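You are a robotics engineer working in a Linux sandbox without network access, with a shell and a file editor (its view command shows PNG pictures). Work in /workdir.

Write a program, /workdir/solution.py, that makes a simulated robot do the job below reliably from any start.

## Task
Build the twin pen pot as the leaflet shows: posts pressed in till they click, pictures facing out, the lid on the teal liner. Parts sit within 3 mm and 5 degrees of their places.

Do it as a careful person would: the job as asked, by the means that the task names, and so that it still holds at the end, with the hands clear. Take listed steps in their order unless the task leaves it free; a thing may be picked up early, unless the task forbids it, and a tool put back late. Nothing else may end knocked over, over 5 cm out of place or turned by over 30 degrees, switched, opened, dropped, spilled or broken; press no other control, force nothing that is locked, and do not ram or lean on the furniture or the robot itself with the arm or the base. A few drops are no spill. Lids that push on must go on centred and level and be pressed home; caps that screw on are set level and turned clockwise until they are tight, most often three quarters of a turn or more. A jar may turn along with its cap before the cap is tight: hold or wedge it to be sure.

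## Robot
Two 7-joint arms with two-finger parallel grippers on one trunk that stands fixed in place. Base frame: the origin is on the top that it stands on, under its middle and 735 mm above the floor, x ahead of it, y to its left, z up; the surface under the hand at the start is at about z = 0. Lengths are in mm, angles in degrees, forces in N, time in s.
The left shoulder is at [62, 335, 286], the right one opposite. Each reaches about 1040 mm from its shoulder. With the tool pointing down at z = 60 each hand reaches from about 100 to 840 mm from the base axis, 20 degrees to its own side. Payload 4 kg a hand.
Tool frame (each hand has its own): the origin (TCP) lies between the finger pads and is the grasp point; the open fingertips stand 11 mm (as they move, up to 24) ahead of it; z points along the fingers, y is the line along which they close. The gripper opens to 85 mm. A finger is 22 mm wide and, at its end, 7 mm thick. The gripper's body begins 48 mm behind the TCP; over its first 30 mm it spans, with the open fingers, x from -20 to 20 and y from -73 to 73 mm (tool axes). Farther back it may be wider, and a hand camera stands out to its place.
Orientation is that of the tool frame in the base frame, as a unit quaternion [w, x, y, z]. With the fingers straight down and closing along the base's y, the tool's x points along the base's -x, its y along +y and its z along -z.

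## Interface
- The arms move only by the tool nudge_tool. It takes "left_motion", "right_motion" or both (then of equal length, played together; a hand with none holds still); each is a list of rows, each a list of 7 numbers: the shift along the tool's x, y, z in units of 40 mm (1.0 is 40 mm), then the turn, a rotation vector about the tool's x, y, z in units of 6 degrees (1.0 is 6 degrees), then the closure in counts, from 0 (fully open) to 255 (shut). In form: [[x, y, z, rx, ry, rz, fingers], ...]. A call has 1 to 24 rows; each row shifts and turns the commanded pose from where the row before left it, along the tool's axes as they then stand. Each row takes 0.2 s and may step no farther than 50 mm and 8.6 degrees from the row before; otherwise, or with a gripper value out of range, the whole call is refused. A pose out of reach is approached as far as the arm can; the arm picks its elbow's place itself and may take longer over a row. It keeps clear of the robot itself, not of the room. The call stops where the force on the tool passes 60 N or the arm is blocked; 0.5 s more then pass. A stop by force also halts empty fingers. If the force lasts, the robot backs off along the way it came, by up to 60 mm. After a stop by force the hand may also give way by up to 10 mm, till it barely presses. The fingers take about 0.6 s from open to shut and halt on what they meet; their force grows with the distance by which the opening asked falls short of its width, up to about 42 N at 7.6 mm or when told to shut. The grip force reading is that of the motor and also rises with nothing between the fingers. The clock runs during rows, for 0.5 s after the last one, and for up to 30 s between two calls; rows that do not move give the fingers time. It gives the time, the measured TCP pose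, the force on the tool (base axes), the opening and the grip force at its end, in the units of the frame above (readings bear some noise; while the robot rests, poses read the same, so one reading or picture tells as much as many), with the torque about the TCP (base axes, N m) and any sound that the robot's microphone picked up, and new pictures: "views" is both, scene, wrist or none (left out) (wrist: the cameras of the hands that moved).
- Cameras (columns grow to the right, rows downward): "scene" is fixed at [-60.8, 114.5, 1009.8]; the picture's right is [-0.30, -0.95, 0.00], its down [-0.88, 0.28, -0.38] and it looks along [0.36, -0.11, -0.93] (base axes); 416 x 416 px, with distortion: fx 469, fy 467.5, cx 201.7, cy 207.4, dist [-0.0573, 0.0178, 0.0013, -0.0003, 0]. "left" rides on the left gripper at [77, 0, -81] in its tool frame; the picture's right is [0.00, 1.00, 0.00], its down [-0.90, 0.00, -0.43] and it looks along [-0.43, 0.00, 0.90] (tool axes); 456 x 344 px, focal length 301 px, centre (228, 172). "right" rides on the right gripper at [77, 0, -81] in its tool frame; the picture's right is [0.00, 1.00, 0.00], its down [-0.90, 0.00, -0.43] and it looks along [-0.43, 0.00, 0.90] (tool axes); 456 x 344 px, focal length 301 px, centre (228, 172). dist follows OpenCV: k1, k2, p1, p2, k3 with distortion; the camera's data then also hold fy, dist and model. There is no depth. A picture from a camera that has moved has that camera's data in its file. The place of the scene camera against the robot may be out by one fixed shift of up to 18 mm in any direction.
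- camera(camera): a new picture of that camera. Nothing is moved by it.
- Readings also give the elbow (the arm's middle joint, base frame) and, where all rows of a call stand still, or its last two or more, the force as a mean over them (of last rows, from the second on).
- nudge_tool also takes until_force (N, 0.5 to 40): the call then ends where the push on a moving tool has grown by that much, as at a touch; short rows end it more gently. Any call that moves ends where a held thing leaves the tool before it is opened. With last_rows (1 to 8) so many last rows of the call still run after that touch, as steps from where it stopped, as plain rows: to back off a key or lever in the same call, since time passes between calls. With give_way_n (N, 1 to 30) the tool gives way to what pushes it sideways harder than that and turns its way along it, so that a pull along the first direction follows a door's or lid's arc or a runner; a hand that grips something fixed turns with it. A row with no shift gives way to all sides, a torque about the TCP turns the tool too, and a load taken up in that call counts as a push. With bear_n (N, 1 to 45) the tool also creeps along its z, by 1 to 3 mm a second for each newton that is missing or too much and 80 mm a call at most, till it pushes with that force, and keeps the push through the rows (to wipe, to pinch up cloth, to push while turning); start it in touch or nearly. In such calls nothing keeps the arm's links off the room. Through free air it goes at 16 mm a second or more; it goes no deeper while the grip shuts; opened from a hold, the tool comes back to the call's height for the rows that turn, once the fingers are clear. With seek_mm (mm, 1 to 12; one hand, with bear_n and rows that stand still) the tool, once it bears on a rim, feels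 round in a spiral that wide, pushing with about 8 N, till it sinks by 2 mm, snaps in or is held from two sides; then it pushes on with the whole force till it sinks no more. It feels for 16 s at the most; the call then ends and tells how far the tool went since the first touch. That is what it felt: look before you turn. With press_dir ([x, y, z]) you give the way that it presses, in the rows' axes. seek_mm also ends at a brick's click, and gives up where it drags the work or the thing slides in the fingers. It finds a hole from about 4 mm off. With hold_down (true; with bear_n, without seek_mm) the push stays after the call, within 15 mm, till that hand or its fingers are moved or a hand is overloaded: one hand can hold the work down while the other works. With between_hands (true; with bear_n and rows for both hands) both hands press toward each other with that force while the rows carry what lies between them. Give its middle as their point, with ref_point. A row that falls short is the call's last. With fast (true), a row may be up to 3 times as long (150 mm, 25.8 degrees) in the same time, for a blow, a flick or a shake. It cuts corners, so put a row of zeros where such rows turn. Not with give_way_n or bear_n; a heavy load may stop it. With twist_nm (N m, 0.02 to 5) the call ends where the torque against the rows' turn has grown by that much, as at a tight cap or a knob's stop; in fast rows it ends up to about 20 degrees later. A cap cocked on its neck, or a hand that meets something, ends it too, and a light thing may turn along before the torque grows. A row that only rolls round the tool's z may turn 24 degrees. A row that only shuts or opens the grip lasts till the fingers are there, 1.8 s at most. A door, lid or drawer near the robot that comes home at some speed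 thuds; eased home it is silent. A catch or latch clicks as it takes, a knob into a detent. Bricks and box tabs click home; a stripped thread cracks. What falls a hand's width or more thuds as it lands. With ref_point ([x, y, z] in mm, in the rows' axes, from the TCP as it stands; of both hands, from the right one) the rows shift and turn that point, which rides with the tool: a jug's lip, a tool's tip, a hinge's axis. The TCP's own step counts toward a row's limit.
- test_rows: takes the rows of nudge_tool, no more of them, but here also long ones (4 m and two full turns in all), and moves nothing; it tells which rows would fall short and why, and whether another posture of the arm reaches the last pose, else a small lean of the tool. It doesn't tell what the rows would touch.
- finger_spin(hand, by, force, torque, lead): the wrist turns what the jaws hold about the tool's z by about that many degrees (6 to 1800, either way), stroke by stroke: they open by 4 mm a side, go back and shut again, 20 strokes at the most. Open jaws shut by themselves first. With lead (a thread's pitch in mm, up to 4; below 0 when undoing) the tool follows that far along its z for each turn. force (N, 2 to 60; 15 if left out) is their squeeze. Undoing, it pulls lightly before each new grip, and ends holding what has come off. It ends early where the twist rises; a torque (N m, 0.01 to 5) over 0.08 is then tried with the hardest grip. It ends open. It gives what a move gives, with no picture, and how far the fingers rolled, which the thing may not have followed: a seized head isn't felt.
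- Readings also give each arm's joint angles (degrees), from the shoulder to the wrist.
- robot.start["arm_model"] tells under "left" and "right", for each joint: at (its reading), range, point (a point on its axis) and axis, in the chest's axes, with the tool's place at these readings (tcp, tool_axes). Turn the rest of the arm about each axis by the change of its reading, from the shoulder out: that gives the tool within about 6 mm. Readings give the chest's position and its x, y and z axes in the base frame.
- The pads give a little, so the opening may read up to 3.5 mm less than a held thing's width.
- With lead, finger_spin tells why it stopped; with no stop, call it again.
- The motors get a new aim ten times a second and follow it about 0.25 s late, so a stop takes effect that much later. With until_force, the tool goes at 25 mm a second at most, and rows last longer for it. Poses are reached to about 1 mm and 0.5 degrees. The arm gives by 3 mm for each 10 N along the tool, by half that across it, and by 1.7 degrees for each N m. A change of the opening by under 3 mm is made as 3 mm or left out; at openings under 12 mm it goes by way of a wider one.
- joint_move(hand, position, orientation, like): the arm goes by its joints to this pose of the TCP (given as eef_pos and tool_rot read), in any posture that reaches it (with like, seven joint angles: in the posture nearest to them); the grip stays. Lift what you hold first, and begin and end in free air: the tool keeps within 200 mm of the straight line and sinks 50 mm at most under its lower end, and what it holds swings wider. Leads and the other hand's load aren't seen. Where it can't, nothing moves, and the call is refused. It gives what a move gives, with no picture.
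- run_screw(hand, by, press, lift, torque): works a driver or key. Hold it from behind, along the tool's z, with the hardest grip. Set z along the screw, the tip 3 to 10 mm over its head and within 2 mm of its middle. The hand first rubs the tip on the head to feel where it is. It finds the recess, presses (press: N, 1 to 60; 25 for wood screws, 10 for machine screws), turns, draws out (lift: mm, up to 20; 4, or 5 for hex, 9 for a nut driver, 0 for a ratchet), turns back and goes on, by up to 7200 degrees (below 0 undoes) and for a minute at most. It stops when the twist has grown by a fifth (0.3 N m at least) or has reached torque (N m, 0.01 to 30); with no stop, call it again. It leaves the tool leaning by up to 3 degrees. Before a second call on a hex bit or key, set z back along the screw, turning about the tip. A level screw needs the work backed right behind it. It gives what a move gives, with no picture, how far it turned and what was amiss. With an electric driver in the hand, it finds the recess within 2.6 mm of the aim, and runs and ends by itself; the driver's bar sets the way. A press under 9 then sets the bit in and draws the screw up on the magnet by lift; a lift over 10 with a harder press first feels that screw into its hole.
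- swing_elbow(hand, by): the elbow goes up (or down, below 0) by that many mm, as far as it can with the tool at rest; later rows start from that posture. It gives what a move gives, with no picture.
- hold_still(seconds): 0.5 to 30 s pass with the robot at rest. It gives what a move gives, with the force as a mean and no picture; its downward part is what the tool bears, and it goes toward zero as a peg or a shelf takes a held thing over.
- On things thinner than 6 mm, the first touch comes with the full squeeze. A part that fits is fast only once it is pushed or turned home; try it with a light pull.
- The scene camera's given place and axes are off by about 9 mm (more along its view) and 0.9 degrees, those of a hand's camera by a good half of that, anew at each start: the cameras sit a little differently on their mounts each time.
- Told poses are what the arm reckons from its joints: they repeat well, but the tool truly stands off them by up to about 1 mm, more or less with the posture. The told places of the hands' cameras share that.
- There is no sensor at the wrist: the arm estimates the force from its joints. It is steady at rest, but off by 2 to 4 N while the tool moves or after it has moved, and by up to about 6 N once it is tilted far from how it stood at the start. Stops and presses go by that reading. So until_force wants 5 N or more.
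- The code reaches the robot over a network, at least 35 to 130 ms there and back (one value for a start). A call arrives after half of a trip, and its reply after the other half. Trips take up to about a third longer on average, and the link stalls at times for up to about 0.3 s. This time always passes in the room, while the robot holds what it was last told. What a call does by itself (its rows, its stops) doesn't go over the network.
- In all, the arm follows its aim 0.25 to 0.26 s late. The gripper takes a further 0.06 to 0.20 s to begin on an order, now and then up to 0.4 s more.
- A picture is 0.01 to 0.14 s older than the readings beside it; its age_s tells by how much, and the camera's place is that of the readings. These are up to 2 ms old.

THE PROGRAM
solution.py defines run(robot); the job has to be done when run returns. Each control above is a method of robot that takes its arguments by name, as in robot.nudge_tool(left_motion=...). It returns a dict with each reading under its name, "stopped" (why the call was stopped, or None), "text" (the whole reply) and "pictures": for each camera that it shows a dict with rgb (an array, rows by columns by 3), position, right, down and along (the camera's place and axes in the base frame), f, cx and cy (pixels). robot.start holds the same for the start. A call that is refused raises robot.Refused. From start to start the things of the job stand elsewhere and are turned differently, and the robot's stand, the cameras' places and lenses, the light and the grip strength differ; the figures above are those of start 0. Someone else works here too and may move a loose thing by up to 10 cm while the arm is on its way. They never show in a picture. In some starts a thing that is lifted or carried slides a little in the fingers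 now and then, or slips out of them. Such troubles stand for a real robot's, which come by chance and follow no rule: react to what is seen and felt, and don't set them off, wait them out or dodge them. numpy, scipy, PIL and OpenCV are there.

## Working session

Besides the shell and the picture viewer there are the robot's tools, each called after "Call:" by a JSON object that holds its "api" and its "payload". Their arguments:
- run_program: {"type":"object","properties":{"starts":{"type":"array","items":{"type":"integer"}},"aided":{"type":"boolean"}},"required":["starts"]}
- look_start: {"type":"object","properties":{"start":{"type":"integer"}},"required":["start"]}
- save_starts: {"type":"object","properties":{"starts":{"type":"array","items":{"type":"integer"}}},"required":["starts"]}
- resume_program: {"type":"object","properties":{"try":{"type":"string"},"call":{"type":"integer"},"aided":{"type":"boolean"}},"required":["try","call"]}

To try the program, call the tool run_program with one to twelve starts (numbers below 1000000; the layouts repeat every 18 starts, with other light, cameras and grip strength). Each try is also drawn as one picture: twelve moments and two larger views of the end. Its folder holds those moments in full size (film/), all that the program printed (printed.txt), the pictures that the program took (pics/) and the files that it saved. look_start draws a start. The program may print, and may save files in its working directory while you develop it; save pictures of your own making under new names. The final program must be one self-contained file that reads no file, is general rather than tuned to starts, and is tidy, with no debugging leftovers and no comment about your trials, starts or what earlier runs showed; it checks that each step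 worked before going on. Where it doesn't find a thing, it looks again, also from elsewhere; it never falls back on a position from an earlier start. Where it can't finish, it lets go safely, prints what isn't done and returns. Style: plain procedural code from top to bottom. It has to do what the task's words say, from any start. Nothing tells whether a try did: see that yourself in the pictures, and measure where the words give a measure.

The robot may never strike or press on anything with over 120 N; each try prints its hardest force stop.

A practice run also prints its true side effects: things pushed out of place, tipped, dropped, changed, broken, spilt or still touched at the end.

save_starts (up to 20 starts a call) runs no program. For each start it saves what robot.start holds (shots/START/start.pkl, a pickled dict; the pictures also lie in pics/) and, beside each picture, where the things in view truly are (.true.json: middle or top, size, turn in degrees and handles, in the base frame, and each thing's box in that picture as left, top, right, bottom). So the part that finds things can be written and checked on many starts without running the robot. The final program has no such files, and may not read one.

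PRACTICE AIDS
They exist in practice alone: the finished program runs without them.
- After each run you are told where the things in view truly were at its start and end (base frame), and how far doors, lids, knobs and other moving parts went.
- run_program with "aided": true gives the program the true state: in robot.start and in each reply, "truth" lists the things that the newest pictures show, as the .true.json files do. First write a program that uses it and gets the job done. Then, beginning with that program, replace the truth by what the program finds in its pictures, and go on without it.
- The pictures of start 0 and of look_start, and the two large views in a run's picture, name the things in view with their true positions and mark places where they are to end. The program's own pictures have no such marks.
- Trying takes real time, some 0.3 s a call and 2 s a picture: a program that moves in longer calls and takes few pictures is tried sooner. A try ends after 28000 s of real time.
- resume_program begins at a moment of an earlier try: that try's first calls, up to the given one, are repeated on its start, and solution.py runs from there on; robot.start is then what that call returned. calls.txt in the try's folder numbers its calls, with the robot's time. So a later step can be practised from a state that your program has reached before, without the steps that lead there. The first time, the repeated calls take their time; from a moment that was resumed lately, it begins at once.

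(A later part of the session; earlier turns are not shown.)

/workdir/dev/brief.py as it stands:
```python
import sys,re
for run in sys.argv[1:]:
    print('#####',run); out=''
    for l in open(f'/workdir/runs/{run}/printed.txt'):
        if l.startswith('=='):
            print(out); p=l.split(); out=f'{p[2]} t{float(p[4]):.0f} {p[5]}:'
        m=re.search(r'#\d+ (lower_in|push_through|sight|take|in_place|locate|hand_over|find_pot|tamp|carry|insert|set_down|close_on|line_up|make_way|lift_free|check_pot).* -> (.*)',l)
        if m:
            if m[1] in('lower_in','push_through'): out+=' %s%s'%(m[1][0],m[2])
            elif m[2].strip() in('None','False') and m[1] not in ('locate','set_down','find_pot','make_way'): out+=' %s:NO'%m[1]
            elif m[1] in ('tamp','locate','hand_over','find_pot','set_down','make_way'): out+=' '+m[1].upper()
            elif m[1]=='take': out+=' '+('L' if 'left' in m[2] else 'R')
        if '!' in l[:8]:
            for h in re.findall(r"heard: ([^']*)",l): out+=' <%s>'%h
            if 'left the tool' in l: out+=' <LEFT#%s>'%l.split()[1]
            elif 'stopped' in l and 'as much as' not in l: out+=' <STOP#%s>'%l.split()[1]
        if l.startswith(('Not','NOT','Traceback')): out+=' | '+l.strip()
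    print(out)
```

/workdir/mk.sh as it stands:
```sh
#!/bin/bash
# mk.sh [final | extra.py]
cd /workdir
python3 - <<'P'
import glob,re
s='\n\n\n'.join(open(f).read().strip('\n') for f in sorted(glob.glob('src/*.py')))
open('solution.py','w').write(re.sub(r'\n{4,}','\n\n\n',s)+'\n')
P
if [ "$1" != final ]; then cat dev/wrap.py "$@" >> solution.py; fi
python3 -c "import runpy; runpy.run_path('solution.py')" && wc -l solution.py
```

View /workdir/pics/a.png

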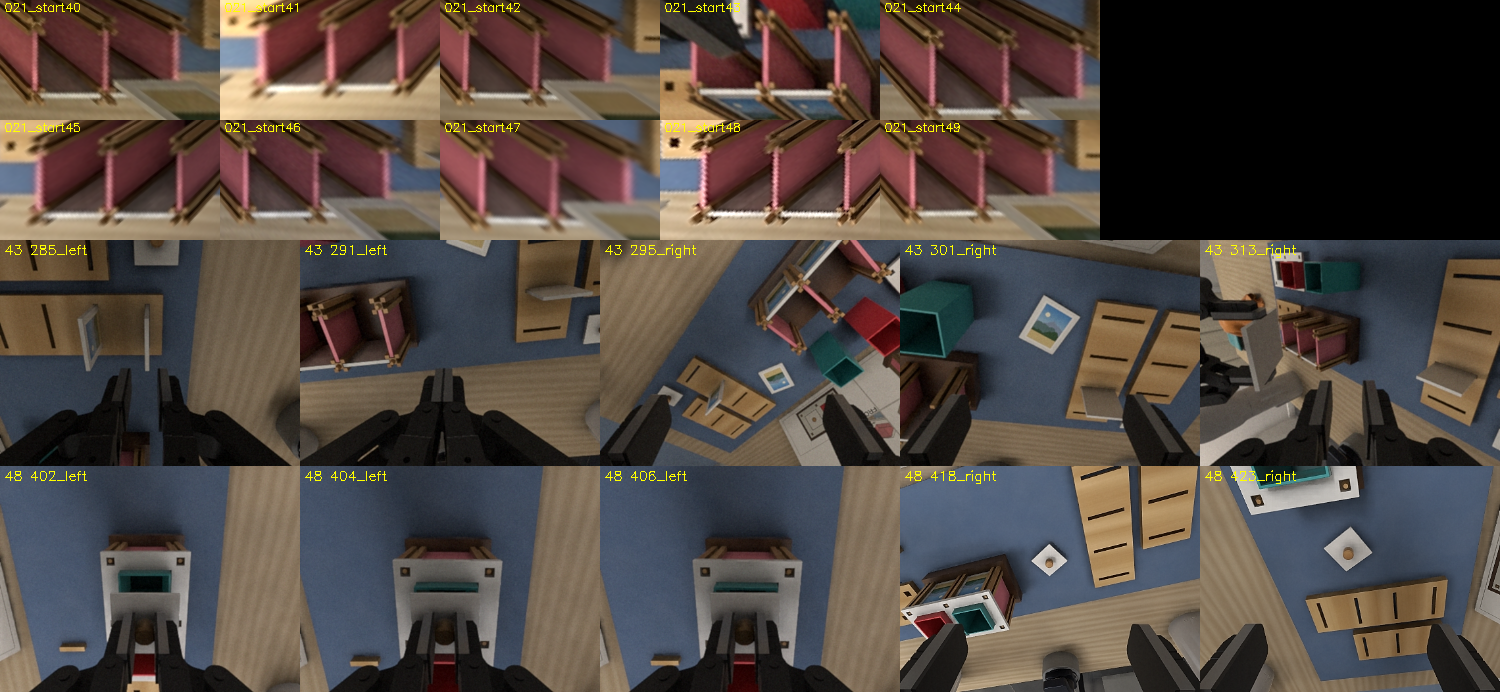

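```bash
cd /workdir; cp solution.py final_v8.py; sed -n 863p solution.py; cat > dev/searches.py <<'E'
"""searches.py NNN : pictures taken while looking around, and repeated line-ups, from pics/ alone"""
import glob,json,sys,numpy as np
for run in sorted(glob.glob(f'/workdir/runs/{sys.argv[1]}_*')):
    V=[(int(f.split('/')[-1][:3]),f.split('_')[-1][0],json.load(open(f))) for f in sorted(glob.glob(run+'/pics/*.json')) if 'scene' not in f]
    a=[b[0] for a,b in zip(V,V[1:]) if b[0]>25 and b[0]==a[0]+1 and a[1]==b[1] and 0<np.dot(a[2]['right'],b[2]['right'])<0.6]
    print(run[-11:],len(V),'looking around:',a)
E
python3 dev/searches.py 021; ./mk.sh
```

```text
            if score > 0.5 and sum(in_picture(view, project(view, camera_of(job, view), middle)) for view in views) > 2:
021_start40 105 looking around: [73, 109, 163, 319]
021_start41 106 looking around: [200, 343]
021_start42 105 looking around: [107, 193, 211, 351]
021_start43 133 looking around: [49, 98, 131, 194, 217, 295, 296, 297, 298, 301, 302, 303, 410]
021_start44 110 looking around: [50, 138, 176, 196, 334, 351]
021_start45 109 looking around: [129, 193, 211, 352, 369]
021_start46 110 looking around: [50, 202, 220]
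021_start47 105 looking around: [110, 166, 184, 203, 328]
021_start48 125 looking around: [163, 206, 378, 418, 419, 420, 421, 423, 424, 425]
021_start49 112 looking around: [165, 208, 226]
1620 solution.py
```

Call:
{"api": "run_program", "payload": {"starts": [48,49], "aided": true}}

```text
start 48: the program ran to its end; ended at 907 s after 355 calls; force stops 0; side effects: none; picture: runs/022_start48/film.png
truly, at the start (base frame, mm): pen pot plinth middle [310.0, 98.0, 22.0], turned -90.0 degrees; picture panel middle [445.0, -170.0, 44.0], turned -90.0 degrees; picture panel middle [385.0, -170.0, 44.0], turned -90.0 degrees; picture panel middle [325.0, -170.0, 44.0], turned -90.0 degrees; picture panel middle [265.0, -170.0, 44.0], turned -90.0 degrees; pink panel middle [445.0, -262.0, 44.0], turned -90.0 degrees; pink panel middle [385.0, -262.0, 44.0], turned -90.0 degrees; pink panel middle [325.0, -262.0, 44.0], turned -90.0 degrees; white top frame middle [435.0, 255.0, 24.0], turned -90.0 degrees; red liner middle [435.0, 124.0, 53.0], turned -90.0 degrees; teal liner middle [435.0, 44.0, 53.0], turned -90.0 degrees; liner lid middle [255.0, -262.0, 21.0], turned -90.0 degrees; grooved post middle [280.0, 232.0, 54.0], turned -90.0 degrees; grooved post middle [280.0, 280.0, 54.0], turned -90.0 degrees; grooved post middle [280.0, 328.0, 54.0], turned -90.0 degrees; grooved post middle [335.0, 232.0, 54.0], turned -90.0 degrees
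truly, at the end (base frame, mm): pen pot plinth middle [310.0, 94.0, 22.0], turned -90.0 degrees; picture panel middle [278.0, 126.0, 70.0], turned -89.0 degrees; picture panel middle [278.0, 62.0, 70.0], turned -90.0 degrees; pink panel middle [311.0, 30.0, 70.0], turned 0.0 degrees; white top frame middle [310.0, 94.0, 108.0], turned -90.0 degrees; red liner middle [311.0, 126.0, 79.0], turned 180.0 degrees; teal liner middle [311.0, 62.0, 79.0], turned -90.0 degrees; liner lid middle [311.0, 62.0, 128.0], turned -90.0 degrees; grooved post middle [278.0, 158.0, 67.0], turned -89.0 degrees; grooved post middle [342.0, 94.0, 67.0], turned -91.0 degrees; grooved post middle [342.0, 30.0, 67.0], turned -89.0 degrees; grooved post middle [278.0, 94.0, 67.0], turned -89.0 degrees; grooved post middle [278.0, 30.0, 67.0], turned -89.0 degrees; orange t-shirt middle [261.0, 587.0, 38.0], its own corners (two of the hem, then the upper outer ends) [[188.0, 587.0, 1.0], [260.0, 601.0, 1.0], [314.0, 494.0, 1.0], [212.0, 672.0, 1.0]], the middle of its top edge [340.0, 578.0, 7.0], 19% lying open
                                                                                                                                                                                                                                                                                                                                                                                                                                                                                                                                                                                                                                                                                                                                                                                                                                                                                                                                                                                                                                                                                                                                                                                                                                                                                                                                            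                                                                                                                                                                                                                                                                                                                                                                                                                                                                                                                                                                                                                                                                                                                                                                                                                                                                                                                                                                                                                                                                                                                             
END built 17 real 1745 s cpu 122 {'left': '[3.51 -6.64 -4.57|-0.4 -0.1 0.2]', 'right': '[0.89 -1.04 13.46|-0.1 0.1 0.0]'}

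start 49: the program ran to its end; ended at 851 s after 327 calls; force stops 0; side effects: none; picture: runs/022_start49/film.png
truly, at the start (base frame, mm): pen pot plinth middle [310.0, 98.0, 22.0], turned -90.0 degrees; picture panel middle [445.0, -170.0, 44.0], turned -90.0 degrees; picture panel middle [385.0, -170.0, 44.0], turned -90.0 degrees; picture panel middle [325.0, -170.0, 44.0], turned -90.0 degrees; picture panel middle [265.0, -170.0, 44.0], turned -90.0 degrees; pink panel middle [445.0, -262.0, 44.0], turned -90.0 degrees; pink panel middle [385.0, -262.0, 44.0], turned -90.0 degrees; pink panel middle [325.0, -262.0, 44.0], turned -90.0 degrees; white top frame middle [435.0, 255.0, 24.0], turned -90.0 degrees; red liner middle [435.0, 124.0, 53.0], turned -90.0 degrees; teal liner middle [435.0, 44.0, 53.0], turned -90.0 degrees; liner lid middle [255.0, -262.0, 21.0], turned -90.0 degrees; grooved post middle [280.0, 232.0, 54.0], turned -90.0 degrees; grooved post middle [280.0, 280.0, 54.0], turned -90.0 degrees; grooved post middle [280.0, 328.0, 54.0], turned -90.0 degrees; grooved post middle [335.0, 232.0, 54.0], turned -90.0 degrees
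truly, at the end (base frame, mm): pen pot plinth middle [314.0, 97.0, 22.0], turned -90.0 degrees; picture panel middle [282.0, 129.0, 70.0], turned -90.0 degrees; picture panel middle [282.0, 64.0, 70.0], turned -91.0 degrees; white top frame middle [313.0, 96.0, 108.0], turned -90.0 degrees; red liner middle [314.0, 127.0, 79.0], turned -90.0 degrees; teal liner middle [314.0, 63.0, 79.0], turned -90.0 degrees; liner lid middle [314.0, 63.0, 128.0], turned -90.0 degrees; grooved post middle [346.0, 97.0, 67.0], turned -89.0 degrees; grooved post middle [282.0, 97.0, 67.0], turned -90.0 degrees; grooved post middle [346.0, 33.0, 67.0], turned -91.0 degrees; grooved post middle [282.0, 161.0, 67.0], turned -90.0 degrees; grooved post middle [282.0, 33.0, 67.0], turned -90.0 degrees; orange t-shirt middle [261.0, 587.0, 38.0], its own corners (two of the hem, then the upper outer ends) [[188.0, 587.0, 1.0], [260.0, 601.0, 1.0], [314.0, 494.0, 1.0], [212.0, 672.0, 1.0]], the middle of its top edge [340.0, 578.0, 7.0], 19% lying open
                                                                                                                                                                                                                                                                                                                                                                                                                                                                                                                                                                                                                                                                                                                                                                                                                                                                                                                                                                                                                                                                                                                                                                                                                                                                                                                                                                                                       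                                                                                                                                                                                                                                                                                                                                                                                                                                                                                                                                                                                                                                                                                                                                                                                                                                                                                                                                                                                                                                                                       
END built 17 real 1619 s cpu 116 {'left': '[2.28 4.26 2.10|0.2 0.4 0.4]', 'right': '[1.32 -0.35 0.50|0.2 -0.1 0.3]'}
```

```bash
cd /workdir && ./mk.sh final; cmp solution.py final_v8.py && echo same; for r in 022_start48 022_start49; do python3 dev/brief.py $r | sed 's/^[0-9]* t[0-9]* //' | tr '\n' ';' | cut -c1-700; echo; done
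```

```text
1560 solution.py
same
##### 022_start48;;post: L l7.19 p0.49 <snap> TAMP;post: L l0.46 <snap> TAMP;post: L l11.16 l0.85 <snap> TAMP;post: L l0.05 <snap> TAMP;post: L l0.12 <snap> TAMP;post: L l0.43 <snap> TAMP;pink: R l-0.46;pink: R l1.66 TAMP;pink: R l0.69;picture: R l1.18;picture: R l1.65 TAMP;picture: R l0.51;picture: R l1.34;top: L l0.27;teal: L l72.51 p-0.09;red: L l72.36 p-1.14;lid: L l0.65;

##### 022_start49;;post: L l1.10 <snap>;post: L l0.61 <snap> TAMP;post: L l0.21 <snap> TAMP;post: L l0.86 <snap> TAMP;post: L l10.11 p0.61 <snap>;post: L l0.99 <snap> TAMP;pink: R l0.25;pink: R l0.07;pink: R l0.09;picture: R l0.36;picture: R l0.68;picture: R l0.71;picture: R l0.47;top: L l0.23;teal: L l73.01 p-0.19;red: L l72.40 p-0.10;lid: L l0.22;
```

```bash
cd /workdir && for r in runs/021_*; do cmp solution.py $r/solution.py || echo DIFF; done; echo compared; grep -c 'pickle\|truth\|open(\|_custom\|practice' solution.py; tail -12 solution.py
```

```text
compared
0
        failed=[])                              # the tool poses at which a grasp failed in this step


def run(robot):
    job = new_job(robot)
    try:
        build(job)
    except (RuntimeError, robot.Refused) as trouble:
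        print(f"Not done: {trouble}. Still to set in:", ", ".join(kind for kind, _ in STEPS[len(job["built"]):]))
        empty_hands(job)
    for hand in SIDE:
        park(job, hand)
```

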